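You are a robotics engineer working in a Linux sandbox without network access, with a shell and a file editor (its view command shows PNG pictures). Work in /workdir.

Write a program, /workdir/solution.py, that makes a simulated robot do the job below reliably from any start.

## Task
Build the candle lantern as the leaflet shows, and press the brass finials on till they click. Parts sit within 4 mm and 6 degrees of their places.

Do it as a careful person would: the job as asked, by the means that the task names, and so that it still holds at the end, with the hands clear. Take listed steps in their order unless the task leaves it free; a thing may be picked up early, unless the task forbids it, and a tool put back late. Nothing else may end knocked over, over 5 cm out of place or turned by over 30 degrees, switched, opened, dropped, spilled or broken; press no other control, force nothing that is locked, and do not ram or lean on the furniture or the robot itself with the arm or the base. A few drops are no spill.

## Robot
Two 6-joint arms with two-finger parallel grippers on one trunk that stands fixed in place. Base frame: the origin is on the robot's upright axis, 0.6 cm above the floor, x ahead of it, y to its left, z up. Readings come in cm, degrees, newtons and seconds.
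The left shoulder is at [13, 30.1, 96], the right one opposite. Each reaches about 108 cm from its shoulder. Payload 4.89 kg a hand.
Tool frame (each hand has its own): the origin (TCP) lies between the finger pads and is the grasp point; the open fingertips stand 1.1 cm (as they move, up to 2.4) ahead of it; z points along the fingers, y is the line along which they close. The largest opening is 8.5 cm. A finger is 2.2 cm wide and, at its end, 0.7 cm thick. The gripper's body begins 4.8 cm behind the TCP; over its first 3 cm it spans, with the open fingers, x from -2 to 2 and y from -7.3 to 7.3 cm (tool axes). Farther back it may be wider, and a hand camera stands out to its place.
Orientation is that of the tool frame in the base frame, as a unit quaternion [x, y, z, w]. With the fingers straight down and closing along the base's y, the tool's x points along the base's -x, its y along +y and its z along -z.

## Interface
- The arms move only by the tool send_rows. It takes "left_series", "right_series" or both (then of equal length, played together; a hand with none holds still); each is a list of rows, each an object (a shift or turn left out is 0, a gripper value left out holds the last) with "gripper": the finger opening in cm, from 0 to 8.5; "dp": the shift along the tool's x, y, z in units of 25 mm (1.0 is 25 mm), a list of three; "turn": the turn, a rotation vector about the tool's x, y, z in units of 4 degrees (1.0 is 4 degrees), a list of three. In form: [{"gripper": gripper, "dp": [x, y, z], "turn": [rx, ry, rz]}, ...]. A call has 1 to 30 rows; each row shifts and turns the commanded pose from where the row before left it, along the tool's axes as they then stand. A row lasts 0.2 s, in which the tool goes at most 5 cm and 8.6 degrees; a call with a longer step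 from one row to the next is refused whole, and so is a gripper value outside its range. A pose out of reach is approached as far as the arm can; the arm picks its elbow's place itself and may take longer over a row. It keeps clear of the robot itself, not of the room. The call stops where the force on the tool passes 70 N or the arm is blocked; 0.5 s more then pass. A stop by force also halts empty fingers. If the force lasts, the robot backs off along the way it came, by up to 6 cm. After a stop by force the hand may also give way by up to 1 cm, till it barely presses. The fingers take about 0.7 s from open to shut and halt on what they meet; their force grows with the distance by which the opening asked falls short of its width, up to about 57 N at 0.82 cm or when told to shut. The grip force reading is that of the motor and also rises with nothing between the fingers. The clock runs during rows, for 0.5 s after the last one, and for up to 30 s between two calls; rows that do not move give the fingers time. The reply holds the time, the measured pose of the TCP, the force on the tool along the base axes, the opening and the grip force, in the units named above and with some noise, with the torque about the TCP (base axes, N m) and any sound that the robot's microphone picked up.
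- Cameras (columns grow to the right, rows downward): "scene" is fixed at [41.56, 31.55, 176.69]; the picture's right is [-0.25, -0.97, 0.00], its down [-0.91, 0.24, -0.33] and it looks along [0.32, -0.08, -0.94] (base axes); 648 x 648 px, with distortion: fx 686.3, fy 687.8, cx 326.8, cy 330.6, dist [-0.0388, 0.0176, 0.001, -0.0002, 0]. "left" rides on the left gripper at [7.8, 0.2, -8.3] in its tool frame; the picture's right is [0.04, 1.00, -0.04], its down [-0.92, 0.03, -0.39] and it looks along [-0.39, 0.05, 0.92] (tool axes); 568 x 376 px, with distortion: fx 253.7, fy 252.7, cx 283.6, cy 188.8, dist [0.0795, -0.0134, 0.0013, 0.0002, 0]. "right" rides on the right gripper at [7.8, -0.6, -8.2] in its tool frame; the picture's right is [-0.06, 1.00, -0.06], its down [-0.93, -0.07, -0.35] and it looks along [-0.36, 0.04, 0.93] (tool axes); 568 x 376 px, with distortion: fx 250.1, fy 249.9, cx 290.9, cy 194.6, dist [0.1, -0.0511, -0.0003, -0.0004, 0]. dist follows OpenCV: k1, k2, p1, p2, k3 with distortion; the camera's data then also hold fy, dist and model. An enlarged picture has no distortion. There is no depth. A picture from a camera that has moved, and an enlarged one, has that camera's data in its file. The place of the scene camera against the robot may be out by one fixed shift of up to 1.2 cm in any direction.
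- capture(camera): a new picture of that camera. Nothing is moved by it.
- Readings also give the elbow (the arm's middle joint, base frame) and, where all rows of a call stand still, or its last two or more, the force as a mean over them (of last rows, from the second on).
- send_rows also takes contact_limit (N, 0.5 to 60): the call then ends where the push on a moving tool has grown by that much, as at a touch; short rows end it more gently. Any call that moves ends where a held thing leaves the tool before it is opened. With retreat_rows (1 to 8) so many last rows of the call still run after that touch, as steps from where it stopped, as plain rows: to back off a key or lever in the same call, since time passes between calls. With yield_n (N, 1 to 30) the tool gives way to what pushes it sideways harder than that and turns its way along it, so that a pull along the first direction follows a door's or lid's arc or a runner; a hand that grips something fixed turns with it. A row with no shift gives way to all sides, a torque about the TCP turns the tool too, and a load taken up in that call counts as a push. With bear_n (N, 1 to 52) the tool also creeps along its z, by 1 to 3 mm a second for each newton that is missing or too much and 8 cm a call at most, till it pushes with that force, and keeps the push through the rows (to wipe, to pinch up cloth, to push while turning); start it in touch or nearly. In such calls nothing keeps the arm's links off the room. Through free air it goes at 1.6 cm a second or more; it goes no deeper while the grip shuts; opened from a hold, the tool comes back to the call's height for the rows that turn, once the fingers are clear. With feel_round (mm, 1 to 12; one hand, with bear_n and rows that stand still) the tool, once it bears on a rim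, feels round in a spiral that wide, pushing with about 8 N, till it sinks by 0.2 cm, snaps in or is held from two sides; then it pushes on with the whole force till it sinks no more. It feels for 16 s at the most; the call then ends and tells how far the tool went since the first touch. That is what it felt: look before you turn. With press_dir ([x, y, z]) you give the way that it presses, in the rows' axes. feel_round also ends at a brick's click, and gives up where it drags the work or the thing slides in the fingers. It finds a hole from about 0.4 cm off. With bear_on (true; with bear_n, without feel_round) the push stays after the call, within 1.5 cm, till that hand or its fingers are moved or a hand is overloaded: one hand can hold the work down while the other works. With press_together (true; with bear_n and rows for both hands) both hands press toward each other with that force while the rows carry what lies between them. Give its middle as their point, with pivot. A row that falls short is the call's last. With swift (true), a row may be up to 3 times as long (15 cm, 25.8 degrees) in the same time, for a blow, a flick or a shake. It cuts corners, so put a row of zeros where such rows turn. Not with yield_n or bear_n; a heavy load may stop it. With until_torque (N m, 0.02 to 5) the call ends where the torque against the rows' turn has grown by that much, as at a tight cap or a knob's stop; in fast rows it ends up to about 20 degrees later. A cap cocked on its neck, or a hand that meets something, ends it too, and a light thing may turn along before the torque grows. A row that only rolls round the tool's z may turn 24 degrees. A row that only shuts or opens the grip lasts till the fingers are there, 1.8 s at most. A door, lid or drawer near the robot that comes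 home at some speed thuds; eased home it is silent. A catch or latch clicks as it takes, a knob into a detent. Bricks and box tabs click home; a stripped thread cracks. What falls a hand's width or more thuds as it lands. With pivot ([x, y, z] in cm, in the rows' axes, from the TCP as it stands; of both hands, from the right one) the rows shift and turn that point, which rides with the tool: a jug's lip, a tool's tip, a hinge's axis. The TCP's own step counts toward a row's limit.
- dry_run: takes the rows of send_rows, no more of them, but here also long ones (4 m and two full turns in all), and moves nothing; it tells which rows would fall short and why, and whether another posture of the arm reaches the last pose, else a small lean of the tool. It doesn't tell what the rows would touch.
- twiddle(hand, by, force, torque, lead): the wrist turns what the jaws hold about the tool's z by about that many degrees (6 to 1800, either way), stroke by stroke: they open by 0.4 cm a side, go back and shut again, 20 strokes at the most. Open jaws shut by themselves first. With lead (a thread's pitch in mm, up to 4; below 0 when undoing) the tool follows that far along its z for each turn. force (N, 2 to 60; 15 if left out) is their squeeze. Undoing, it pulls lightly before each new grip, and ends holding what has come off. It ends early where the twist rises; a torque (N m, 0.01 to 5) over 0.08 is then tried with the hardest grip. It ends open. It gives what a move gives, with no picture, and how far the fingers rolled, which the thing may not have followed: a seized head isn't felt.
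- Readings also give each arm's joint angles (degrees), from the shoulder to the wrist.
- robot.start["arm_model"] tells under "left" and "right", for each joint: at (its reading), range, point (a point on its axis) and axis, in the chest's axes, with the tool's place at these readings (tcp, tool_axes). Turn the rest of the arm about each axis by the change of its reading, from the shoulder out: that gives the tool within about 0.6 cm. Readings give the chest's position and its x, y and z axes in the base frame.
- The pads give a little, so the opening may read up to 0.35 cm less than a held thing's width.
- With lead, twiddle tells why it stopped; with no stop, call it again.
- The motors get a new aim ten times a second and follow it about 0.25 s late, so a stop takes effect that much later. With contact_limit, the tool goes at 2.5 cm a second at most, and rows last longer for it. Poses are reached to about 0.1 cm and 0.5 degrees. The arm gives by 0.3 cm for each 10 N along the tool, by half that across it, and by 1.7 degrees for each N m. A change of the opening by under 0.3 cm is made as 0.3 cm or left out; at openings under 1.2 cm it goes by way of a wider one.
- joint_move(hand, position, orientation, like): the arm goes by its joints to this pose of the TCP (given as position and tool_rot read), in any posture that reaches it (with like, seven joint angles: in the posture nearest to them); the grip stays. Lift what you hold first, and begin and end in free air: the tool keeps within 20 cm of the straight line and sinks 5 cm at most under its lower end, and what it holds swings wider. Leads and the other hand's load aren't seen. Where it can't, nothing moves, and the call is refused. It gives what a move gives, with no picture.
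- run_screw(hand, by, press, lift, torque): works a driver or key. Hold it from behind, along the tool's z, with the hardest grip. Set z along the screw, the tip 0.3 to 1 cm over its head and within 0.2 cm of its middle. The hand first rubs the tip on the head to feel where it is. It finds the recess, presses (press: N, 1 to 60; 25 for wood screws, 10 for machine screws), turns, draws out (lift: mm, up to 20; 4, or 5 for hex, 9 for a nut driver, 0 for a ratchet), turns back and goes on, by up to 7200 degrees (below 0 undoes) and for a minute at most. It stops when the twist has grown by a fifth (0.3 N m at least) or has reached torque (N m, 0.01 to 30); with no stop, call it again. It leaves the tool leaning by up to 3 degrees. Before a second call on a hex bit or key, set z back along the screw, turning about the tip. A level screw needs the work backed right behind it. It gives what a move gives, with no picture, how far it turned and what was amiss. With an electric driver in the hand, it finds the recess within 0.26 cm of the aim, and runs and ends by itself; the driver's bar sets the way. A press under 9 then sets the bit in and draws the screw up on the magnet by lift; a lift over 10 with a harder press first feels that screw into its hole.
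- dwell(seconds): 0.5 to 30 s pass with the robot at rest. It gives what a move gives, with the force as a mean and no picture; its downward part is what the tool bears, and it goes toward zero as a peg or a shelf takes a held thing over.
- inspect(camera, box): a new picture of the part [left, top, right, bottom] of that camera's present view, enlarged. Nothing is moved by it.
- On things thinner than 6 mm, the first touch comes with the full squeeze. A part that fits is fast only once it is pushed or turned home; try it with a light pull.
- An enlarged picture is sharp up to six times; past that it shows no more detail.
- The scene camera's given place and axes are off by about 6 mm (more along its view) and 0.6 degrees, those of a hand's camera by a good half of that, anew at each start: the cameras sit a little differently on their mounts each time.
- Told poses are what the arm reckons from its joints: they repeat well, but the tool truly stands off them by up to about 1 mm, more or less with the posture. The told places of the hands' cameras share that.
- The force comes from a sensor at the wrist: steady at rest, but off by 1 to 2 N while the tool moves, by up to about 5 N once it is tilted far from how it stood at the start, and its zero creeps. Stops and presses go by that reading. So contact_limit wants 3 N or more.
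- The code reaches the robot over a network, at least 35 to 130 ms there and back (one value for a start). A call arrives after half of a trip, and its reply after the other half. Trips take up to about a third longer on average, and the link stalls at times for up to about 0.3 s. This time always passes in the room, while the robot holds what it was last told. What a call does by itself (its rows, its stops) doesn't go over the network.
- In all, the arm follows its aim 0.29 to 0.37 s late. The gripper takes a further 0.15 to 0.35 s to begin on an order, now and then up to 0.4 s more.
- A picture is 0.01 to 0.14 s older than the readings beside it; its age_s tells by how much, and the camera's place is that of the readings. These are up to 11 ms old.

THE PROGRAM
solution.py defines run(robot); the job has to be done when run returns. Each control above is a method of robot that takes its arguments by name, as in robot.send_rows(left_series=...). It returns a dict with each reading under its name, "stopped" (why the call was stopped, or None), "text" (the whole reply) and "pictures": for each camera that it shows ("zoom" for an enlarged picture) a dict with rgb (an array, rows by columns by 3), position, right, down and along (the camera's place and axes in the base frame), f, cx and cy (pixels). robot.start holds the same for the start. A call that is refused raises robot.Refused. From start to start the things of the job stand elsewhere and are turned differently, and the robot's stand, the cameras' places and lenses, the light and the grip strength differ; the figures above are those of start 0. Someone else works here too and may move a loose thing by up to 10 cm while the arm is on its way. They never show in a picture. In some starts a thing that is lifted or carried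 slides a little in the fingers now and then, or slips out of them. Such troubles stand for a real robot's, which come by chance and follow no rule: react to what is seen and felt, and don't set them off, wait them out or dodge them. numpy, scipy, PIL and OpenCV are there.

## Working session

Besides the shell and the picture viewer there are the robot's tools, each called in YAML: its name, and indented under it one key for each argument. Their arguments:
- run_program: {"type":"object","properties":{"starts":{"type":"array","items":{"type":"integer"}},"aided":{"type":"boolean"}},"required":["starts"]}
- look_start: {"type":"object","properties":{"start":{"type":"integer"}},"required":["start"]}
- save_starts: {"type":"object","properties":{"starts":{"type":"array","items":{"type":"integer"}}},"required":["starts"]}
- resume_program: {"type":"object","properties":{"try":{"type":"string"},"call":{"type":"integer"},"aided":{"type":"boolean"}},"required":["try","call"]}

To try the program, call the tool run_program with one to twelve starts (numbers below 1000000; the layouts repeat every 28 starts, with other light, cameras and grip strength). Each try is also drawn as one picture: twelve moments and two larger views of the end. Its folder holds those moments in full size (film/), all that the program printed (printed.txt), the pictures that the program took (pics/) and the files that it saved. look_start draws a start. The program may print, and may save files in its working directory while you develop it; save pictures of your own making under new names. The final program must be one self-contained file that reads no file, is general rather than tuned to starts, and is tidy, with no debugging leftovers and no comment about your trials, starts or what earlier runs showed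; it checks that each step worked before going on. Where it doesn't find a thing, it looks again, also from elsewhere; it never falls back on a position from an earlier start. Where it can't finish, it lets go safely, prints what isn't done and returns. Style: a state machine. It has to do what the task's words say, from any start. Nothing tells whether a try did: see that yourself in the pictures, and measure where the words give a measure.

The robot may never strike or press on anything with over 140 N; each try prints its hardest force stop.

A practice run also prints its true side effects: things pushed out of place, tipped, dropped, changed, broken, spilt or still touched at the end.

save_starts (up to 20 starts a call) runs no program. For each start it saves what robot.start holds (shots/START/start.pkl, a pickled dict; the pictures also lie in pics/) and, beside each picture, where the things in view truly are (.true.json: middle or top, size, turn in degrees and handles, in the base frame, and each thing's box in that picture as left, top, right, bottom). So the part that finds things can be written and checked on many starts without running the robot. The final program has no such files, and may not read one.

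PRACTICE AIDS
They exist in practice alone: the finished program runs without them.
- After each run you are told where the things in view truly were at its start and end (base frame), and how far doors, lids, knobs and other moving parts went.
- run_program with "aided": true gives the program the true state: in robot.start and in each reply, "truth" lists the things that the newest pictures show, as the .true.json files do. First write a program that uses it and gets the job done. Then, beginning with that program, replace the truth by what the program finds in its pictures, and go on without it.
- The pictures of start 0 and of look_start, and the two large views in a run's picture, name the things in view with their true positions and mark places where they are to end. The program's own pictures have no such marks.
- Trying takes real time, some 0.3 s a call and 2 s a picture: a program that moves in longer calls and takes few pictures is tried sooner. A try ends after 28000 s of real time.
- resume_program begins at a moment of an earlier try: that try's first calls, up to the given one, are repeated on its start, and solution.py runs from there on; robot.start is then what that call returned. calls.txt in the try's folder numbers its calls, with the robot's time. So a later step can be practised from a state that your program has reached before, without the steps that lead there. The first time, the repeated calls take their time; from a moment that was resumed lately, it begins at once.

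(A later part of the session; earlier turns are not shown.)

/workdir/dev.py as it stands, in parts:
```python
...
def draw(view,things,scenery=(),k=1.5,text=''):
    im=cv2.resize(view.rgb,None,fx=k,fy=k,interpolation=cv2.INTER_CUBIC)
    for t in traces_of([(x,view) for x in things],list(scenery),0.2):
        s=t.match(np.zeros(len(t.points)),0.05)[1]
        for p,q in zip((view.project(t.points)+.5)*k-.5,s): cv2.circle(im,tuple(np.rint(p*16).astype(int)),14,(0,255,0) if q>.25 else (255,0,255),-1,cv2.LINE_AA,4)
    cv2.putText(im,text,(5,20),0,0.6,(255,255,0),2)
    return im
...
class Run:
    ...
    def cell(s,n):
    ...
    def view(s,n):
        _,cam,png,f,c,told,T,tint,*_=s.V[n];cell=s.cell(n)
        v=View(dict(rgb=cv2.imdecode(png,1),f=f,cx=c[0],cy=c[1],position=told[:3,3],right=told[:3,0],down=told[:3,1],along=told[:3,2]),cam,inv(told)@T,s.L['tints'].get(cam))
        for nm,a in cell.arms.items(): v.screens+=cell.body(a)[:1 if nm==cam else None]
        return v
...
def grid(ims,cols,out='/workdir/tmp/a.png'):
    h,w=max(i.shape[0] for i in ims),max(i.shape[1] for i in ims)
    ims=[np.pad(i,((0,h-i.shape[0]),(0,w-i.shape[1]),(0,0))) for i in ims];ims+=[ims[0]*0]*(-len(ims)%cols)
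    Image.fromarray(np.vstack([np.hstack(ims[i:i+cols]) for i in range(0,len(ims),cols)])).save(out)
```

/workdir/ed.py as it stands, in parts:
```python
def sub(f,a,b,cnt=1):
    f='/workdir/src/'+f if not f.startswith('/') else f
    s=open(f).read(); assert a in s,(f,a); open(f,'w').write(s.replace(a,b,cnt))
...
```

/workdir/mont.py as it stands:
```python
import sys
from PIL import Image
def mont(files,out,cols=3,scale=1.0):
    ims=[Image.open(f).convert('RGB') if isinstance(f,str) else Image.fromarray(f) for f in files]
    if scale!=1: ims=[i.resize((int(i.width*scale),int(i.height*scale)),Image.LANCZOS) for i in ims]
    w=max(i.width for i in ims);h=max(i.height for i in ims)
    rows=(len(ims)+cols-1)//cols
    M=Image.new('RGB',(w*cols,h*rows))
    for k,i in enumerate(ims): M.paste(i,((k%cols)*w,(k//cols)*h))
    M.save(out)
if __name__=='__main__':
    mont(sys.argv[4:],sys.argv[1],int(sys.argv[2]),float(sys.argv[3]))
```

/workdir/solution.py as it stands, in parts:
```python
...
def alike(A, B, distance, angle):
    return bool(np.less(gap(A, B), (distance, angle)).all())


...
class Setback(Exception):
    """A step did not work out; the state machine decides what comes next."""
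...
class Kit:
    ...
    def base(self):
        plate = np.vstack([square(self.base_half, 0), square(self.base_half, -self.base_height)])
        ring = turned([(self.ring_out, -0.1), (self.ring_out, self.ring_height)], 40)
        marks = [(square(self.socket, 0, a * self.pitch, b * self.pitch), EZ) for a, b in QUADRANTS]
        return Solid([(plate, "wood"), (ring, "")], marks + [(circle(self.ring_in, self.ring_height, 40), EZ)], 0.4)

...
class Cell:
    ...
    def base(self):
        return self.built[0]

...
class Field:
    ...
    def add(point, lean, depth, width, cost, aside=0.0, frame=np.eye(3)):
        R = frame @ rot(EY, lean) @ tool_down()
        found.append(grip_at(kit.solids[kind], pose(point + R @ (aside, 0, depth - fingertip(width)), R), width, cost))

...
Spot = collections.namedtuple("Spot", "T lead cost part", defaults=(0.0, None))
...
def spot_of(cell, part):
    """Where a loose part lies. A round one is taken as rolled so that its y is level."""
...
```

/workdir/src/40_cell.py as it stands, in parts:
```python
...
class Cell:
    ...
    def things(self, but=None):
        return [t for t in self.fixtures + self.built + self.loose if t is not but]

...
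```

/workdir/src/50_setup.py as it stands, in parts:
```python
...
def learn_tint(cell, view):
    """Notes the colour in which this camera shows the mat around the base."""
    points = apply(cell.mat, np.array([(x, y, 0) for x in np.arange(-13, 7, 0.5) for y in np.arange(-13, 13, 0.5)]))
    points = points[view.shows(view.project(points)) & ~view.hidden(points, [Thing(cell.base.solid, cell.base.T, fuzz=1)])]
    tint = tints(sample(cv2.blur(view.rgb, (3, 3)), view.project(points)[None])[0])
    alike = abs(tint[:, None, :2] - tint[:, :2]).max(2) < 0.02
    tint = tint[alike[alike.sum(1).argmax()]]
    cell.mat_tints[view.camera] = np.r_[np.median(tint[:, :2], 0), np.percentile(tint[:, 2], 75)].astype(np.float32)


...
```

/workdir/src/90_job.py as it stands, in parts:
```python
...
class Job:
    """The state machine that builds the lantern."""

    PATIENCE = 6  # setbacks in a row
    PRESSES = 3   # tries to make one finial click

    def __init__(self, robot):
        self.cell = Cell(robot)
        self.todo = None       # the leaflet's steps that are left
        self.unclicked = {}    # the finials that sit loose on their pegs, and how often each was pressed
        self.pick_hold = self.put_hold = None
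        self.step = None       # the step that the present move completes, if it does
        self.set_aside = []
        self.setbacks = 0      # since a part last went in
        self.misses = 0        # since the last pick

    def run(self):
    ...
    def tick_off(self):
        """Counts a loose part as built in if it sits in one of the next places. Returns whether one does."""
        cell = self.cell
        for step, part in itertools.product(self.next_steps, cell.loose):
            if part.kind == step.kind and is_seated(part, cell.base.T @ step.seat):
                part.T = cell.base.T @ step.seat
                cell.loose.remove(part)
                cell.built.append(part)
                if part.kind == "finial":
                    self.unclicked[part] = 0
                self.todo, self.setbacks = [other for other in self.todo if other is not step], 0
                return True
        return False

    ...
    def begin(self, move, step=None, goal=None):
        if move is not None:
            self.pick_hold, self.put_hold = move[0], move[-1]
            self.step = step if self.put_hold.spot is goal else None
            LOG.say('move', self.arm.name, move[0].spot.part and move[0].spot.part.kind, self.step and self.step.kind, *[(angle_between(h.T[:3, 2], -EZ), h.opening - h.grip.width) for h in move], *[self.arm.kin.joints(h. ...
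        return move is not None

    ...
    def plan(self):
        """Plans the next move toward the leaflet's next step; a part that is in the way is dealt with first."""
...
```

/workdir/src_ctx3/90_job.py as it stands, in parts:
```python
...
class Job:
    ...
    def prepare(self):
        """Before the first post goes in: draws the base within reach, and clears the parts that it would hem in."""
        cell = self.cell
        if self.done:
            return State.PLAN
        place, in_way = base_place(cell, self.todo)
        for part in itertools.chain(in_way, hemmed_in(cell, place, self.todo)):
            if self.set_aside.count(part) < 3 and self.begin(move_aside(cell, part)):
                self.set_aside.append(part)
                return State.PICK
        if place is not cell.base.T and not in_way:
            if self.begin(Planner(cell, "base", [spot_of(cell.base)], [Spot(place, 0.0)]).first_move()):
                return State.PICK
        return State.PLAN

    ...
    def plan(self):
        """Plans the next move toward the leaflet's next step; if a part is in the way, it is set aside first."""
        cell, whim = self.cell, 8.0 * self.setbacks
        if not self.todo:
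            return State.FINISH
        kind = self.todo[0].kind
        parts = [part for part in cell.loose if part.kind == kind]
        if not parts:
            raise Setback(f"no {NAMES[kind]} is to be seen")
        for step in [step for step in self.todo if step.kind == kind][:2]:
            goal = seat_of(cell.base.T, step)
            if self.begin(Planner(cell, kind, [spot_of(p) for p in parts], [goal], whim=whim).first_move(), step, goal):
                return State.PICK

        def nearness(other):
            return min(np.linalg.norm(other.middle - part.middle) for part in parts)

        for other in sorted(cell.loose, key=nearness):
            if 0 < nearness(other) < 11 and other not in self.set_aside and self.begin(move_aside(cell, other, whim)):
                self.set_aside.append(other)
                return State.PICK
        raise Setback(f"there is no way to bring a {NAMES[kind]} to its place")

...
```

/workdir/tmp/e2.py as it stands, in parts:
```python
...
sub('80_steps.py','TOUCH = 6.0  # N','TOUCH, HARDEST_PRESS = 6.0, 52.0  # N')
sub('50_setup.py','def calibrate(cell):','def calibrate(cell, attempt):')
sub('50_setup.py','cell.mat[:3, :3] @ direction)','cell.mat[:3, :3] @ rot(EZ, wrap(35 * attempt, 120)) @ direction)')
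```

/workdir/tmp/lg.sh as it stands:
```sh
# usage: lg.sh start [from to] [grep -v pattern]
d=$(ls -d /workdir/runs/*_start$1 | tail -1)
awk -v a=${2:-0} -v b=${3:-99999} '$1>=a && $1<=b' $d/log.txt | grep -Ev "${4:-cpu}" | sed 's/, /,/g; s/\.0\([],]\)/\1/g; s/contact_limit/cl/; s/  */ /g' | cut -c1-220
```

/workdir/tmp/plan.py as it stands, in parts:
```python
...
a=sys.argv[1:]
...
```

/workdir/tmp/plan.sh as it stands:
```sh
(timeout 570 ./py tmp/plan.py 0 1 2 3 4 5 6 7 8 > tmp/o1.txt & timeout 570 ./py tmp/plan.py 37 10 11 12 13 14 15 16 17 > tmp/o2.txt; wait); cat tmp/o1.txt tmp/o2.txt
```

```bash
cd /workdir && cat > tmp/e4.py <<'EOF'
exec(open('ed.py').read())
sub('50_setup.py','''    alike = abs(tint[:, None, :2] - tint[:, :2]).max(2) < 0.02
    tint = tint[alike[alike.sum(1).argmax()]]''','''    similar = abs(tint[:, None, :2] - tint[:, :2]).max(2) < 0.02
    tint = tint[similar[similar.sum(1).argmax()]]''')
sub('90_job.py','''    PRESSES = 3 ''','''    MOVES = 30    # moves planned without a part going in
    PRESSES = 3 ''')
sub('90_job.py','''        self.setbacks = 0      # since a part last went in
''','''        self.setbacks = 0      # since a part last went in
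        self.moves = 0         # likewise
''')
sub('90_job.py','''                self.todo, self.setbacks = [other for other in self.todo if other is not step], 0
''','''                self.todo = [other for other in self.todo if other is not step]
                self.setbacks = self.moves = 0
''')
sub('90_job.py','''        if move is not None:
            self.pick_hold,''','''        if self.moves >= self.MOVES:
            raise Setback("too many moves have led nowhere")
        if move is not None:
            self.moves += 1
            self.pick_hold,''')
s=open('tmp/plan.py').read().replace("[spot_of(cell.base)]","[Spot(cell.base.T,0.0,part=cell.base)]").replace("spot_of(p)","spot_of(cell,p)");open('tmp/plan.py','w').write(s)
EOF
python3 tmp/e4.py; cat src/*.py > solution.py
cat > tmp/lint.py <<'EOF'
import ast,builtins,sys,symtable
src=open(sys.argv[1] if len(sys.argv)>1 else '/workdir/solution.py').read()
top=symtable.symtable(src,'s','exec');G={s.get_name() for s in top.get_symbols() if s.is_assigned() or s.is_imported() or s.is_namespace()}
used=set()
def walk(t):
    for s in t.get_symbols():
        if s.is_referenced() and (s.is_global() or t is top):
            used.add(s.get_name())
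            if s.get_name() not in G and not hasattr(builtins,s.get_name()): print('undefined',s.get_name(),'in',t.get_name())
    for c in t.get_children(): walk(c)
walk(top);print('unused globals',G-used)
tree=ast.parse(src)
for f in ast.walk(tree):
    if isinstance(f,ast.FunctionDef):
        st={n.id for n in ast.walk(f) if isinstance(n,ast.Name) and isinstance(n.ctx,ast.Store)}|{a.arg for a in f.args.args}
        ld={n.id for n in ast.walk(f) if isinstance(n,ast.Name) and isinstance(n.ctx,ast.Load)}
        if st-ld-{'_','self'}: print('unused local',f.name,st-ld-{'_','self'})
at={n.attr for n in ast.walk(tree) if isinstance(n,ast.Attribute) and isinstance(n.ctx,ast.Load)}
print('unused methods',[f.name for c in tree.body if isinstance(c,ast.ClassDef) and c.name!='Job' for f in c.body if isinstance(f,ast.FunctionDef) and f.name not in at and f.name[0]!='_'])
print('unused attrs',{n.attr for n in ast.walk(tree) if isinstance(n,ast.Attribute) and isinstance(n.ctx,ast.Store)}-at)
print('long',[i+1 for i,l in enumerate(src.split('\n')) if len(l)>120 and not l.endswith('#DEV')])
EOF
python3 tmp/lint.py; (bash tmp/plan.sh > tmp/plan_out.txt 2>&1 &) ; echo started
```

```text
undefined self in top
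undefined out in top
undefined inner in top
undefined z in top
undefined rise in top
undefined r in top
undefined half in top
undefined arch in top
undefined side in top
undefined grip in top
undefined marks in top
undefined a in top
undefined b in top
undefined points in top
undefined colour in top
unused globals {'run'}
unused methods []
unused attrs {'way', 'share', 'tested', 'total'}
long [308, 336, 352, 724, 1024, 1101, 1566, 1662, 2016]
started
```

run_program:
  starts: [0,1,3,5,10,16]

```text
start 0: the program ran to its end; ended at 750 s after 400 calls; force stops 0; side effects: none; picture: runs/013_start0/film.png
truly, at the start (base frame, cm): grooved post middle [89.4, 44.8, 83.0], turned 87.0 degrees; grooved post middle [89.1, 39.1, 83.0], turned 87.0 degrees; grooved post middle [83.2, 45.1, 83.0], turned 88.0 degrees; grooved post middle [82.9, 39.4, 83.0], turned 174.0 degrees; teal slat middle [72.0, 42.4, 78.6], turned -94.0 degrees; teal slat middle [82.5, -10.1, 78.6], turned 87.0 degrees; teal slat middle [72.8, -11.6, 78.6], turned 87.0 degrees; teal slat middle [88.9, -11.9, 78.6], turned -93.0 degrees; red slat middle [76.9, 42.6, 78.6], turned -93.0 degrees; red slat middle [79.2, -11.4, 78.6], turned 87.0 degrees; red slat middle [76.0, -11.2, 78.6], turned 87.0 degrees; red slat middle [85.7, -11.7, 78.6], turned -93.0 degrees; pillar candle middle [90.4, 30.5, 80.2], turned 78.0 degrees; lantern top middle [72.8, 3.4, 80.9], turned 58.0 degrees; brass finial middle [82.7, 32.3, 77.5], turned 129.0 degrees; brass finial middle [69.6, 21.5, 77.5], turned 83.0 degrees
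truly, at the end (base frame, cm): grooved post middle [89.2, 11.5, 83.2], turned 87.0 degrees; grooved post middle [89.7, 21.3, 83.2], turned 87.0 degrees; grooved post middle [79.4, 12.0, 83.2], turned 87.0 degrees; grooved post middle [79.9, 21.8, 83.2], turned 177.0 degrees; teal slat middle [84.2, 11.7, 80.9], turned 177.0 degrees; teal slat middle [84.8, 21.6, 80.9], turned 177.0 degrees; teal slat middle [89.4, 16.3, 80.9], turned 87.0 degrees; teal slat middle [79.7, 16.9, 80.9], turned -93.0 degrees; red slat middle [84.3, 11.7, 85.2], turned 176.0 degrees; red slat middle [84.8, 21.5, 85.2], turned 177.0 degrees; red slat middle [89.4, 16.3, 85.2], turned 87.0 degrees; red slat middle [79.6, 16.9, 85.2], turned -93.0 degrees; pillar candle middle [84.6, 16.7, 82.5], turned 93.0 degrees; lantern top middle [84.6, 16.7, 90.9], turned -93.0 degrees; brass finial middle [79.4, 12.0, 89.6], turned 156.0 degrees; brass finial middle [89.2, 11.5, 89.6], turned -129.0 degrees
tiers [ 0.042 -0.086]
97 pick: the candle is not where it was
The lantern is built, and all four finials clicked.
t 750 n 400 cpu 102

start 1: the program ran to its end; ended at 20 s after 13 calls; force stops 0; side effects: none; picture: runs/013_start1/film.png
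truly, at the start (base frame, cm): grooved post middle [90.6, 47.2, 83.5], turned -91.0 degrees; grooved post middle [90.5, 41.3, 83.5], turned -91.0 degrees; grooved post middle [84.3, 47.3, 83.5], turned -90.0 degrees; grooved post middle [84.2, 41.5, 83.5], turned -90.0 degrees; teal slat middle [90.0, -10.7, 78.8], turned -91.0 degrees; teal slat middle [83.4, -10.6, 78.8], turned -91.0 degrees; teal slat middle [73.5, -10.4, 78.0], turned -91.0 degrees; teal slat middle [76.0, 44.5, 79.0], turned -91.0 degrees; red slat middle [86.7, -10.6, 78.8], turned -91.0 degrees; red slat middle [80.1, -10.5, 78.8], turned -91.0 degrees; red slat middle [76.9, -10.5, 79.0], turned -91.0 degrees; red slat middle [72.5, 44.6, 78.0], turned -91.0 degrees; pillar candle middle [66.8, 34.6, 80.6], turned -123.0 degrees; lantern top middle [74.1, 3.4, 81.3], turned -91.0 degrees; brass finial middle [80.6, 38.1, 77.8], turned 78.0 degrees; brass finial middle [74.5, 27.8, 77.8], turned -26.0 degrees
truly, at the end (base frame, cm): grooved post middle [90.6, 47.2, 83.5], turned -91.0 degrees; grooved post middle [90.5, 41.3, 83.5], turned -91.0 degrees; grooved post middle [84.3, 47.3, 83.5], turned -90.0 degrees; grooved post middle [84.2, 41.5, 83.5], turned -90.0 degrees; teal slat middle [90.0, -10.7, 78.8], turned -91.0 degrees; teal slat middle [83.4, -10.6, 78.8], turned -91.0 degrees; teal slat middle [73.5, -10.4, 78.0], turned -91.0 degrees; teal slat middle [76.0, 44.5, 79.0], turned -91.0 degrees; red slat middle [86.7, -10.6, 78.8], turned -91.0 degrees; red slat middle [80.1, -10.5, 78.8], turned -91.0 degrees; red slat middle [76.9, -10.5, 79.0], turned -91.0 degrees; red slat middle [72.5, 44.6, 78.0], turned -91.0 degrees; pillar candle middle [66.8, 34.6, 80.6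], turned -123.0 degrees; lantern top middle [74.1, 3.4, 81.3], turned -91.0 degrees; brass finial middle [80.6, 38.1, 77.8], turned 78.0 degrees; brass finial middle [74.5, 27.8, 77.8], turned -26.0 degrees
6 calibrate: the left arm fell short by 8.0 cm and 0 degrees
7 calibrate: the right hand has no free way
8 calibrate: the right hand has no free way
9 calibrate: the right hand has no free way
10 calibrate: the right hand has no free way
11 calibrate: the right hand has no free way
12 calibrate: the right hand has no free way
Not done: no part of the lantern has been put in.

start 3: the program ran to its end; ended at 469 s after 224 calls; force stops 0; side effects: none; picture: runs/013_start3/film.png
truly, at the start (base frame, cm): grooved post middle [93.5, 29.5, 83.3], turned 84.0 degrees; grooved post middle [92.6, 23.9, 83.3], turned 81.0 degrees; grooved post middle [87.4, 30.5, 83.3], turned 81.0 degrees; grooved post middle [86.5, 24.9, 83.3], turned 81.0 degrees; teal slat middle [74.2, -24.7, 79.0], turned -99.0 degrees; teal slat middle [83.7, -26.2, 79.0], turned -99.0 degrees; teal slat middle [77.4, -25.2, 79.0], turned -99.0 degrees; teal slat middle [80.9, 28.6, 79.0], turned 81.0 degrees; red slat middle [80.5, -25.7, 79.0], turned -99.0 degrees; red slat middle [69.3, -24.4, 79.0], turned -104.0 degrees; red slat middle [86.9, -26.8, 79.0], turned -99.0 degrees; red slat middle [77.7, 29.2, 79.0], turned 81.0 degrees; pillar candle middle [88.4, 44.0, 78.1], turned 173.0 degrees; lantern top middle [71.3, -10.5, 81.2], turned 160.0 degrees; brass finial middle [88.2, 18.7, 77.8], turned 124.0 degrees; brass finial middle [72.7, -1.3, 77.8], turned -50.0 degrees
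truly, at the end (base frame, cm): grooved post middle [81.5, 7.8, 83.5], turned 81.0 degrees; grooved post middle [91.2, 6.3, 83.5], turned 82.0 degrees; grooved post middle [79.9, -1.9, 83.5], turned 81.0 degrees; grooved post middle [89.6, -3.4, 83.5], turned 81.0 degrees; teal slat middle [74.2, -24.7, 79.0], turned -99.0 degrees; teal slat middle [83.7, -26.2, 79.0], turned -99.0 degrees; teal slat middle [77.4, -25.2, 79.0], turned -99.0 degrees; teal slat middle [80.9, 28.7, 79.0], turned 81.0 degrees; red slat middle [80.5, -25.7, 79.0], turned -99.0 degrees; red slat middle [69.3, -24.3, 79.0], turned -104.0 degrees; red slat middle [86.9, -26.7, 79.0], turned -99.0 degrees; red slat middle [77.8, 29.2, 79.0], turned 81.0 degrees; pillar candle middle [88.4, 44.0, 78.1], turned 173.0 degrees; lantern top middle [71.3, -10.5, 81.2], turned 160.0 degrees; brass finial middle [88.3, 18.8, 77.9], turned 36.0 degrees; brass finial middle [72.8, -1.2, 77.9], turned 38.0 degrees
tiers [ 0.047 -0.085]
104 pick: the fingers touched something on their way to the candle
125 pick: the fingers touched something on their way to the candle
148 pick: the fingers touched something on their way to the candle
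172 pick: the fingers touched something on their way to the candle
194 pick: the fingers touched something on their way to the candle
215 pick: the fingers touched something on their way to the candle
222 survey: the right arm fell short by 8.4 cm and 3 degrees
Not done: 1 x candle not put in, 4 x teal slat not put in, 4 x red slat not put in, 1 x top not put in, 4 x finial not put in.
t 469 n 224 cpu 98

start 5: the program ran to its end; ended at 732 s after 431 calls; force stops 0; side effects: none; picture: runs/013_start5/film.png
truly, at the start (base frame, cm): grooved post middle [91.5, 27.7, 83.3], turned -97.0 degrees; grooved post middle [90.7, 22.1, 83.3], turned 82.0 degrees; grooved post middle [85.4, 28.6, 83.3], turned 82.0 degrees; grooved post middle [84.6, 23.0, 83.3], turned -100.0 degrees; red slat middle [82.5, -28.1, 79.0], turned 82.0 degrees; red slat middle [69.8, -26.3, 79.0], turned -98.0 degrees; red slat middle [78.9, 26.7, 79.0], turned -98.0 degrees; red slat middle [73.0, -26.8, 79.0], turned -98.0 degrees; teal slat middle [74.1, 25.8, 79.0], turned -115.0 degrees; teal slat middle [76.2, -27.2, 79.0], turned -98.0 degrees; teal slat middle [79.3, -27.7, 79.0], turned 82.0 degrees; teal slat middle [87.3, -28.2, 79.0], turned -97.0 degrees; pillar candle middle [69.2, 24.8, 80.5], turned 166.0 degrees; lantern top middle [68.9, -13.6, 81.2], turned 81.0 degrees; brass finial middle [83.4, 14.8, 77.8], turned 18.0 degrees; brass finial middle [78.9, 10.3, 78.1], turned 107.0 degrees
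truly, at the end (base frame, cm): grooved post middle [79.6, 5.8, 83.5], turned -97.0 degrees; grooved post middle [89.4, 4.4, 83.5], turned 82.0 degrees; grooved post middle [78.3, -4.0, 83.5], turned 82.0 degrees; grooved post middle [88.1, -5.3, 83.5], turned -98.0 degrees; red slat middle [79.0, 0.9, 81.3], turned 82.0 degrees; red slat middle [88.7, -0.5, 81.3], turned 82.0 degrees; red slat middle [84.6, 5.1, 81.3], turned 172.0 degrees; red slat middle [83.2, -4.7, 81.3], turned 172.0 degrees; teal slat middle [88.7, -0.5, 85.6], turned -98.0 degrees; teal slat middle [83.2, -4.7, 85.6], turned 172.0 degrees; teal slat middle [79.0, 0.9, 85.6], turned 82.0 degrees; teal slat middle [84.5, 5.1, 85.6], turned -8.0 degrees; pillar candle middle [83.9, 0.1, 82.8], turned 158.0 degrees; lantern top middle [83.8, 0.3, 91.3], turned 82.0 degrees; brass finial middle [78.3, -4.0, 90.0], turned 149.0 degrees; brass finial middle [89.4, 4.4, 90.0], turned 151.0 degrees
5 calibrate: the left hand has no free way
tiers [-0.069  0.054]
121 pick: the fingers touched something on their way to the red slat
143 pick: the fingers touched something on their way to the red slat
The lantern is built, and all four finials clicked.
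t 732 n 431 cpu 108

start 10: the program ran to its end; ended at 767 s after 443 calls; force stops 0; side effects: none; picture: runs/013_start10/film.png
truly, at the start (base frame, cm): grooved post middle [95.9, 37.2, 84.1], turned 81.0 degrees; grooved post middle [95.0, 31.7, 84.1], turned -13.0 degrees; grooved post middle [89.9, 38.1, 84.1], turned -9.0 degrees; grooved post middle [89.1, 32.6, 84.1], turned 169.0 degrees; teal slat middle [86.5, -16.2, 79.8], turned -100.0 degrees; teal slat middle [83.5, 36.3, 79.8], turned -99.0 degrees; teal slat middle [71.6, -16.5, 79.8], turned 81.0 degrees; teal slat middle [80.4, 36.8, 79.8], turned -99.0 degrees; red slat middle [89.4, -18.3, 79.8], turned -99.0 degrees; red slat middle [83.0, -18.6, 79.8], turned -100.0 degrees; red slat middle [76.9, -16.3, 79.8], turned 81.0 degrees; red slat middle [81.4, -15.4, 79.8], turned -112.0 degrees; pillar candle middle [70.1, 30.3, 81.3], turned 24.0 degrees; lantern top middle [73.2, -3.7, 82.0], turned 88.0 degrees; brass finial middle [100.6, 31.5, 78.6], turned -70.0 degrees; brass finial middle [79.6, 24.0, 78.6], turned -123.0 degrees
truly, at the end (base frame, cm): grooved post middle [88.6, 5.9, 84.2], turned 89.0 degrees; grooved post middle [79.1, 15.7, 84.2], turned -1.0 degrees; grooved post middle [78.9, 6.0, 84.2], turned -2.0 degrees; grooved post middle [88.8, 15.6, 84.2], turned 179.0 degrees; teal slat middle [79.0, 10.9, 82.0], turned -91.0 degrees; teal slat middle [83.9, 15.7, 82.0], turned 179.0 degrees; teal slat middle [88.7, 10.7, 82.0], turned 89.0 degrees; teal slat middle [83.8, 6.0, 82.0], turned 179.0 degrees; red slat middle [83.8, 6.0, 86.3], turned 179.0 degrees; red slat middle [83.9, 15.7, 86.3], turned 179.0 degrees; red slat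 middle [88.7, 10.7, 86.3], turned 90.0 degrees; red slat middle [79.0, 10.9, 86.3], turned -90.0 degrees; pillar candle middle [83.9, 10.8, 83.5], turned 13.0 degrees; lantern top middle [83.8, 10.8, 91.9], turned 89.0 degrees; brass finial middle [78.9, 6.0, 90.6], turned 153.0 degrees; brass finial middle [88.6, 5.9, 90.6], turned -112.0 degrees
tiers [ 0.057 -0.089]
313 pick: the finial is not where it was
The lantern is built, and all four finials clicked.
t 767 n 443 cpu 110

start 16: the program ran to its end; ended at 731 s after 421 calls; force stops 0; side effects: none; picture: runs/013_start16/film.png
truly, at the start (base frame, cm): grooved post middle [99.9, 32.2, 83.7], turned 83.0 degrees; grooved post middle [98.7, 26.5, 83.7], turned 78.0 degrees; grooved post middle [93.8, 33.5, 83.7], turned 78.0 degrees; grooved post middle [92.6, 27.8, 83.7], turned 78.0 degrees; teal slat middle [82.4, 35.1, 79.3], turned -113.0 degrees; teal slat middle [84.2, -23.3, 79.3], turned 78.0 degrees; teal slat middle [87.1, 31.9, 79.3], turned -102.0 degrees; teal slat middle [77.8, -22.0, 79.3], turned 78.0 degrees; red slat middle [87.4, -24.0, 79.3], turned 78.0 degrees; red slat middle [81.0, -22.7, 79.3], turned 78.0 degrees; red slat middle [74.6, -21.4, 79.3], turned -102.0 degrees; red slat middle [90.6, -24.7, 79.3], turned -102.0 degrees; pillar candle middle [79.2, 26.3, 80.8], turned -27.0 degrees; lantern top middle [74.8, -7.5, 81.5], turned 152.0 degrees; brass finial middle [84.6, 25.3, 78.1], turned -57.0 degrees; brass finial middle [85.2, 16.8, 78.1], turned -177.0 degrees
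truly, at the end (base frame, cm): grooved post middle [87.6, -3.7, 83.9], turned 55.0 degrees; grooved post middle [93.3, 4.5, 83.9], turned 55.0 degrees; grooved post middle [85.1, 10.2, 83.9], turned 55.0 degrees; grooved post middle [79.4, 2.0, 83.9], turned 55.0 degrees; teal slat middle [83.5, -0.8, 81.6], turned 145.0 degrees; teal slat middle [82.2, 6.1, 81.6], turned 55.0 degrees; teal slat middle [89.2, 7.4, 81.6], turned 145.0 degrees; teal slat middle [90.5, 0.4, 81.6], turned 55.0 degrees; red slat middle [89.2, 7.4, 86.0], turned -35.0 degrees; red slat middle [83.5, -0.8, 86.0], turned -35.0 degrees; red slat middle [90.5, 0.4, 86.0], turned -125.0 degrees; red slat middle [82.2, 6.1, 86.0], turned -125.0 degrees; pillar candle middle [86.3, 3.3, 83.2], turned -65.0 degrees; lantern top middle [86.4, 3.3, 91.8], turned -125.0 degrees; brass finial middle [79.4, 2.0, 90.5], turned 167.0 degrees; brass finial middle [85.1, 10.2, 90.5], turned -43.0 degrees
tiers [ 0.033 -0.07 ]
370 pick: the finial is not where it was
The lantern is built, and all four finials clicked.
t 731 n 421 cpu 95
```

View /workdir/runs/013_start16/film.png

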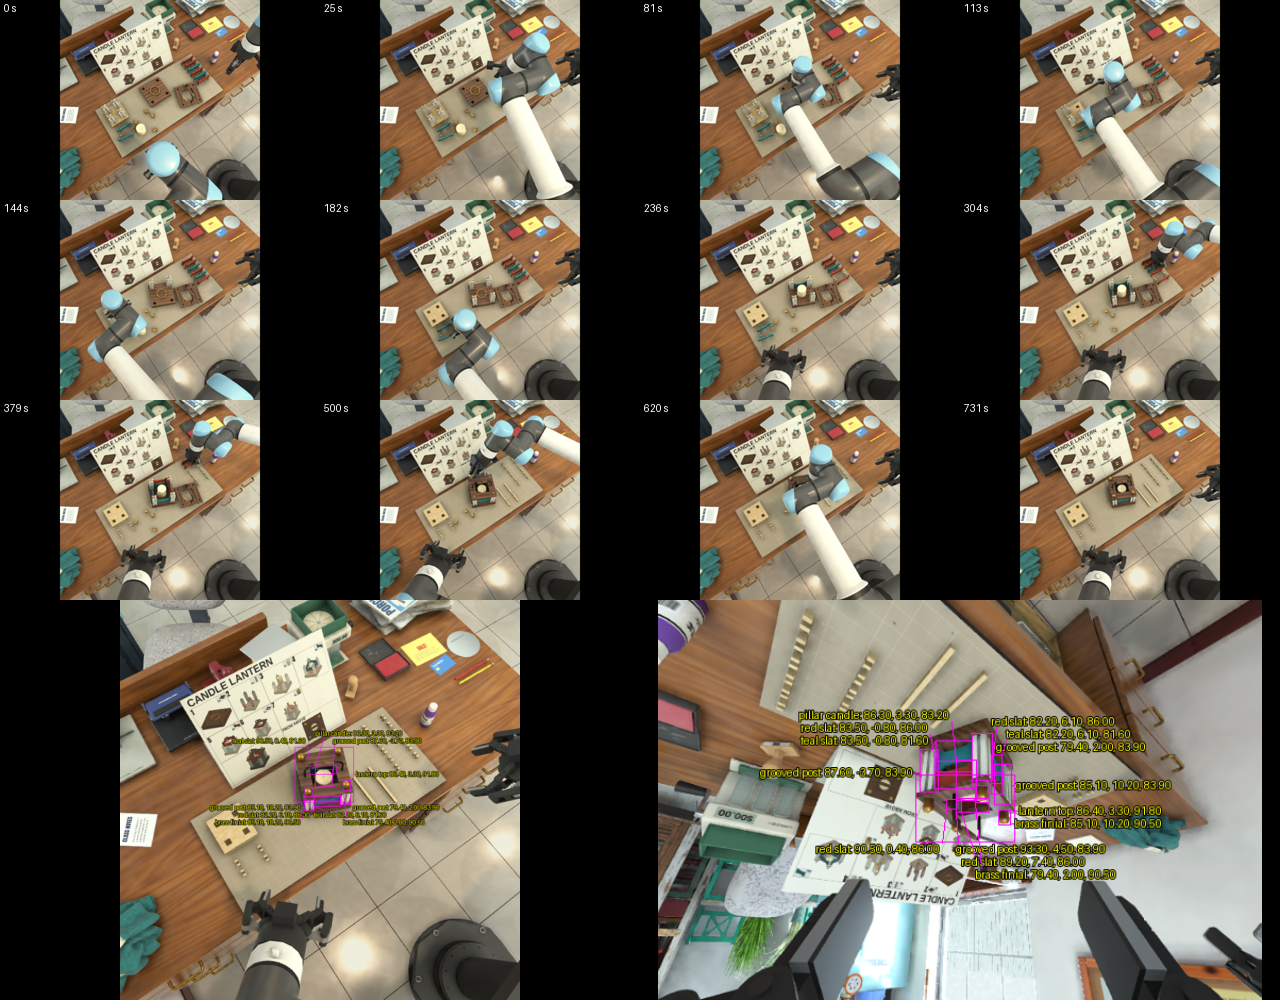

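```bash
cd /workdir; cat tmp/plan_out.txt; bash tmp/lg.sh 1 0 8; echo; bash tmp/lg.sh 5 0 10; echo; bash tmp/lg.sh 3 96 105; bash tmp/lg.sh 3 216 224
```

```text
0 24 5 f:L12>10L20>70
1 58 10 ASIDE-finialL5>0 t:L46>45L72>18 t:R31>60L72>18 t:(aside-red)R6>0R31>60L72>18 t:(aside-red)R10>0(aside-red)L4>0L49>45L72>18 r:R15>75L54>36 r:R15>75L63>27 r:L30>60L45>45 r:L36>60R54>36
2 26 6 f:L2>0L10>80
3 56 11 c:L18>10L60>30
4 17 2 t:R1>0L0>0
5 71 8 f:L43>40L20>70
6 29 5 r:R27>27L0>0 f:L10>10L20>70
7 14 3 
8 25 4 
37 26 5 BASE4.2/8L0>0 r:R0>0L0>0
10 15 1 ASIDE-finialL7>10 BASE4.2/8L0>0
11 26 7 f:L16>0L20>70
12 31 9 f:R11>10R10>80
13 103 24 f:L2>0R10>80 f:L0>0L10>80
14 44 4 
15 20 1 c:L18>10L60>30
16 27 4 BASE4.2/24L8>8 r:R1>0L9>9 f:L42>40L20>70
17 16 2 f:FAIL(start)
2 3 > right 9 [57.35,-3.48,108.67] w 8.53 F [-1.3,1.1,-1.4] 
3 6 > left 12 [82.83,13.54,100.61] w 8.53 F [0.3,-0.2,-0.3] 
6 12 > left 26 [80.26,5.94,104.51] w 8.53 F [1,-1.4,0.2] 
6 12 SETBACK the left arm fell short by 8.0 cm and 0 degrees
7 12 SETBACK the right hand has no free way
8 12 SETBACK the right hand has no free way

2 3 > right 8 [55.4,-22.01,107.84] w 8.51 F [0.7,-0.9,-0.2] 
3 7 > left 20 [79.38,-2.32,99.31] w 8.51 F [0.4,1.8,-0.1] 
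5 7 SETBACK the left hand has no free way
8 10 > right 3 [58.32,-26.91,107.71] w 8.51 F [0.8,-0.5,-0.4] 
9 15 > left 21 [78.81,-7.78,98.14] w 8.51 F [1.1,1.8,-0.5] 

96 174 > left 1 [81.16,7.8,86.97] w 4.05 F [-0.3,0.5,0.9] 
97 176 > left 6 [80.15,7.97,92.69] w 4.05 F [0,0.3,-0.3] 
99 176 lantern 0.92 0.87 pads [0.98,202] [0.8,145] [-0.09,0.01,-0.1,-0] [0.08,0.04,-0.06,-0.43]
99 176 refit post 0.25 [0.94,144] [0.93,263] [-0.05,-0.03,0.08,0.04,0.14,0.66]
99 176 move left candle candle [60.22,1.8] [30,1.8] [6,67,58,128,150,-93] [12,52,68,143,71,-38] [-0.56,0,6.33,0,150,0]
100 183 > left 26 [87.61,37.57,81.02] w 6.57 F [-1.8,1.9,-2.1] 
101 183 refit candle 0.25 [0.99,122] [-0.01,0.12,0.2,0.78,-0.08,-0]
102 184 > left 1 [87.49,37.2,81.02] w 6.57 F [-1.7,2.1,-2.3] 
103 187 > left 11 {'cl': 6.0} [87.92,40.49,79.43] w 6.57 F [-1.1,3.4,-0.3] {'stopped': "stopped in row 11 (left hand): TOUCH; the commanded pose now lies on the row's line,as far along
104 189 > left 4 [87.4,37.03,80.83] w 6.57 F [-1.6,2.2,-2.8] 
104 189 SETBACK the fingers touched something on their way to the candle
105 197 > left 19 {'cl': 15.0} [87.3,36.88,98.89] w 6.57 F [-1.4,2.1,-2.9] 
216 455 > left 19 {'cl': 15.0} [88.22,36.8,98.86] w 6.51 F [-1.5,1.9,-2.8] 
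217 457 > left 6 [81.58,20.09,99.12] w 8.52 F [-1,2.1,-1.9] 
219 459 > right 4 [46.6,-23.32,111.73] w 8.52 F [0,-0.3,-0.5] 
220 460 > left 5 [72.47,8.49,99.16] w 8.52 F [-1.4,2.2,-2.4] 
222 463 > right 8 [27.64,-25.52,117.31] w 8.52 F [-0.4,0.2,0.1] 
222 463 SETBACK the right arm fell short by 8.4 cm and 3 degrees
223 467 > left 14 [62.14,30.13,107.67] w 8.52 F [0,-0.2,-0.3] 
224 469 > right 8 [54.44,-18.09,108.02] w 8.52 F [-0.8,-0.6,-0.2] 
```

```bash
cd /workdir && cat > tmp/x.py <<'EOF'
from dev import *
ims=[]
for s,ns in ((1,[7]),(3,[101]),(5,[118]),(0,[97]),(10,[313]),(16,[370])):
    r=Run(s)
    for n in ns:
        n=max(k for k in r.V if k<=n);c=r.cell(n);v=r.view(n)
        ims.append(draw(v,c.things(),c.things(),1 if v.camera!='scene' else 376/648,f'{s}: {n} {v.camera}'))
grid(ims,3)
EOF
./py tmp/x.py; bash tmp/lg.sh 5 116 122;  bash tmp/lg.sh 5 137 144; for s in "0 96 98" "10 312 314" "16 369 371"; do bash tmp/lg.sh $s; done; for s in 0 10 16 5 3; do bash tmp/lg.sh $s 50 | grep stock; done
```

```text
116 197 > left 19 [63.77,30.21,107.86] w 8.51 F [-0.1,-0.4,1.7] 
117 200 > right 11 [69.62,-27.99,85.3] w 1.63 F [-1.3,-0.7,0.2] 
118 200 refit red 0.25 [0.99,130] [0.02,-0.03,0.03,-0.05,-0.11,0.17]
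119 200 > right 1 [69.64,-27.88,85.41] w 1.63 F [-1.3,-0.4,-0.1] 
120 203 > right 9 {'cl': 6.0} [69.86,-26.79,82.12] w 1.63 F [-1.7,-0.7,-0.6] 
121 204 > right 4 [69.6,-27.96,85.36] w 1.63 F [-1.8,-0.2,-0.8] 
121 204 SETBACK the fingers touched something on their way to the red slat
122 210 > right 14 {'cl': 15.0} [69.53,-27.9,98.96] w 1.63 F [-1.2,-1.1,-0.6] 
138 232 stock 13 [] []
138 232 move right red red [18.12,1.1] [18,1.1] [-5,33,100,135,72,-87] [14,66,34,107,73,-68] [-0.48,0,2.85,0,162,0]
139 245 > right 11 [69.52,-27.96,85.25] w 1.63 F [-0.9,-0.6,0] 
140 245 refit red 0.25 [0.96,130] [0.05,0,0.02,0.17,-0.12,0.03]
141 246 > right 1 [69.52,-27.96,85.27] w 1.63 F [-0.7,-0.8,0] 
142 248 > right 9 {'cl': 6.0} [69.87,-26.84,82.13] w 1.63 F [-1.1,-0.9,-0.3] 
143 250 > right 4 [69.54,-27.97,85.31] w 1.63 F [-1.3,0,-0.8] 
143 250 SETBACK the fingers touched something on their way to the red slat
144 256 > right 14 {'cl': 15.0} [69.52,-27.98,98.89] w 1.63 F [-0.8,-0.5,-0.6] 
96 185 > left 13 [90.47,30.4,87.03] w 6.55 F [-0.5,0.4,0.2] 
97 185 refit candle 0.25 [0.25,127] [0.18,0.16,-0,0.13,0.08,0]
97 185 refit candle 0.5 [0.29,127] [0.37,0.08,-0.01,-0.17,-0.09,-0]
97 185 refit candle 1.2 [0.31,128] [0.86,-0.13,0,-0.03,-0.03,-0]
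97 185 SETBACK the candle is not where it was
98 191 > left 12 {'cl': 15.0} [90.46,30.38,98.55] w 6.55 F [-0.3,0.3,-0.4] 
312 545 > left 15 [72.59,36.97,82.66] w 3.72 F [1.6,-1.1,1.2] 
313 545 refit finial 0.25 [0.37,65] [0.12,-0,-0.08,-0.29,-3.76,-0]
313 545 refit finial 0.5 [0.46,73] [-0.03,-0,-0.16,-0.9,12.99,0]
313 545 refit finial 1.2 [0.47,70] [-0.17,0.02,-0.16,-0.24,17.36,0]
313 545 SETBACK the finial is not where it was
314 552 > left 18 {'cl': 15.0} [72.5,36.98,99.72] w 3.75 F [0.5,-1.1,0.6] 
369 640 > left 15 [82.49,16.86,82] w 3.08 F [-1.9,2.5,0.9] 
370 640 refit finial 0.25 [0.26,113] [0.1,0.02,0.14,1.66,1.27,0]
370 640 refit finial 0.5 [0.31,115] [0.34,0.04,0.16,1.96,-5.15,-0]
370 640 refit finial 1.2 [0.3,115] [0.3,0.03,0.17,1.32,3.14,0]
370 640 SETBACK the finial is not where it was
371 648 > left 18 {'cl': 15.0} [82.38,16.77,99.08] w 3.08 F [-2,2.9,0.3] 
113 214 stock 13 [('candle',[1.6,10.6,3.8],(0.89,663,0.53))] [('candle',(0.19,586,-0.19))]
64 122 stock 17 [('finial',[-16.4,25.4,1],(0.89,339,0.82))] []
329 573 stock 3 [('finial',[-8.1,27.2,1],(0.81,480,0.81))] [('finial',(0.35,379,-0.8))]
387 670 stock 0 [('finial',[-17.2,11.4,1],(0.89,337,0.71))] [('finial',(0.29,684,-0.75))]
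138 232 stock 13 [] []
160 274 stock 13 [] []
120 217 stock 14 [] []
142 268 stock 14 [] []
166 322 stock 14 [] []
188 376 stock 14 [] []
210 426 stock 14 [] []
```

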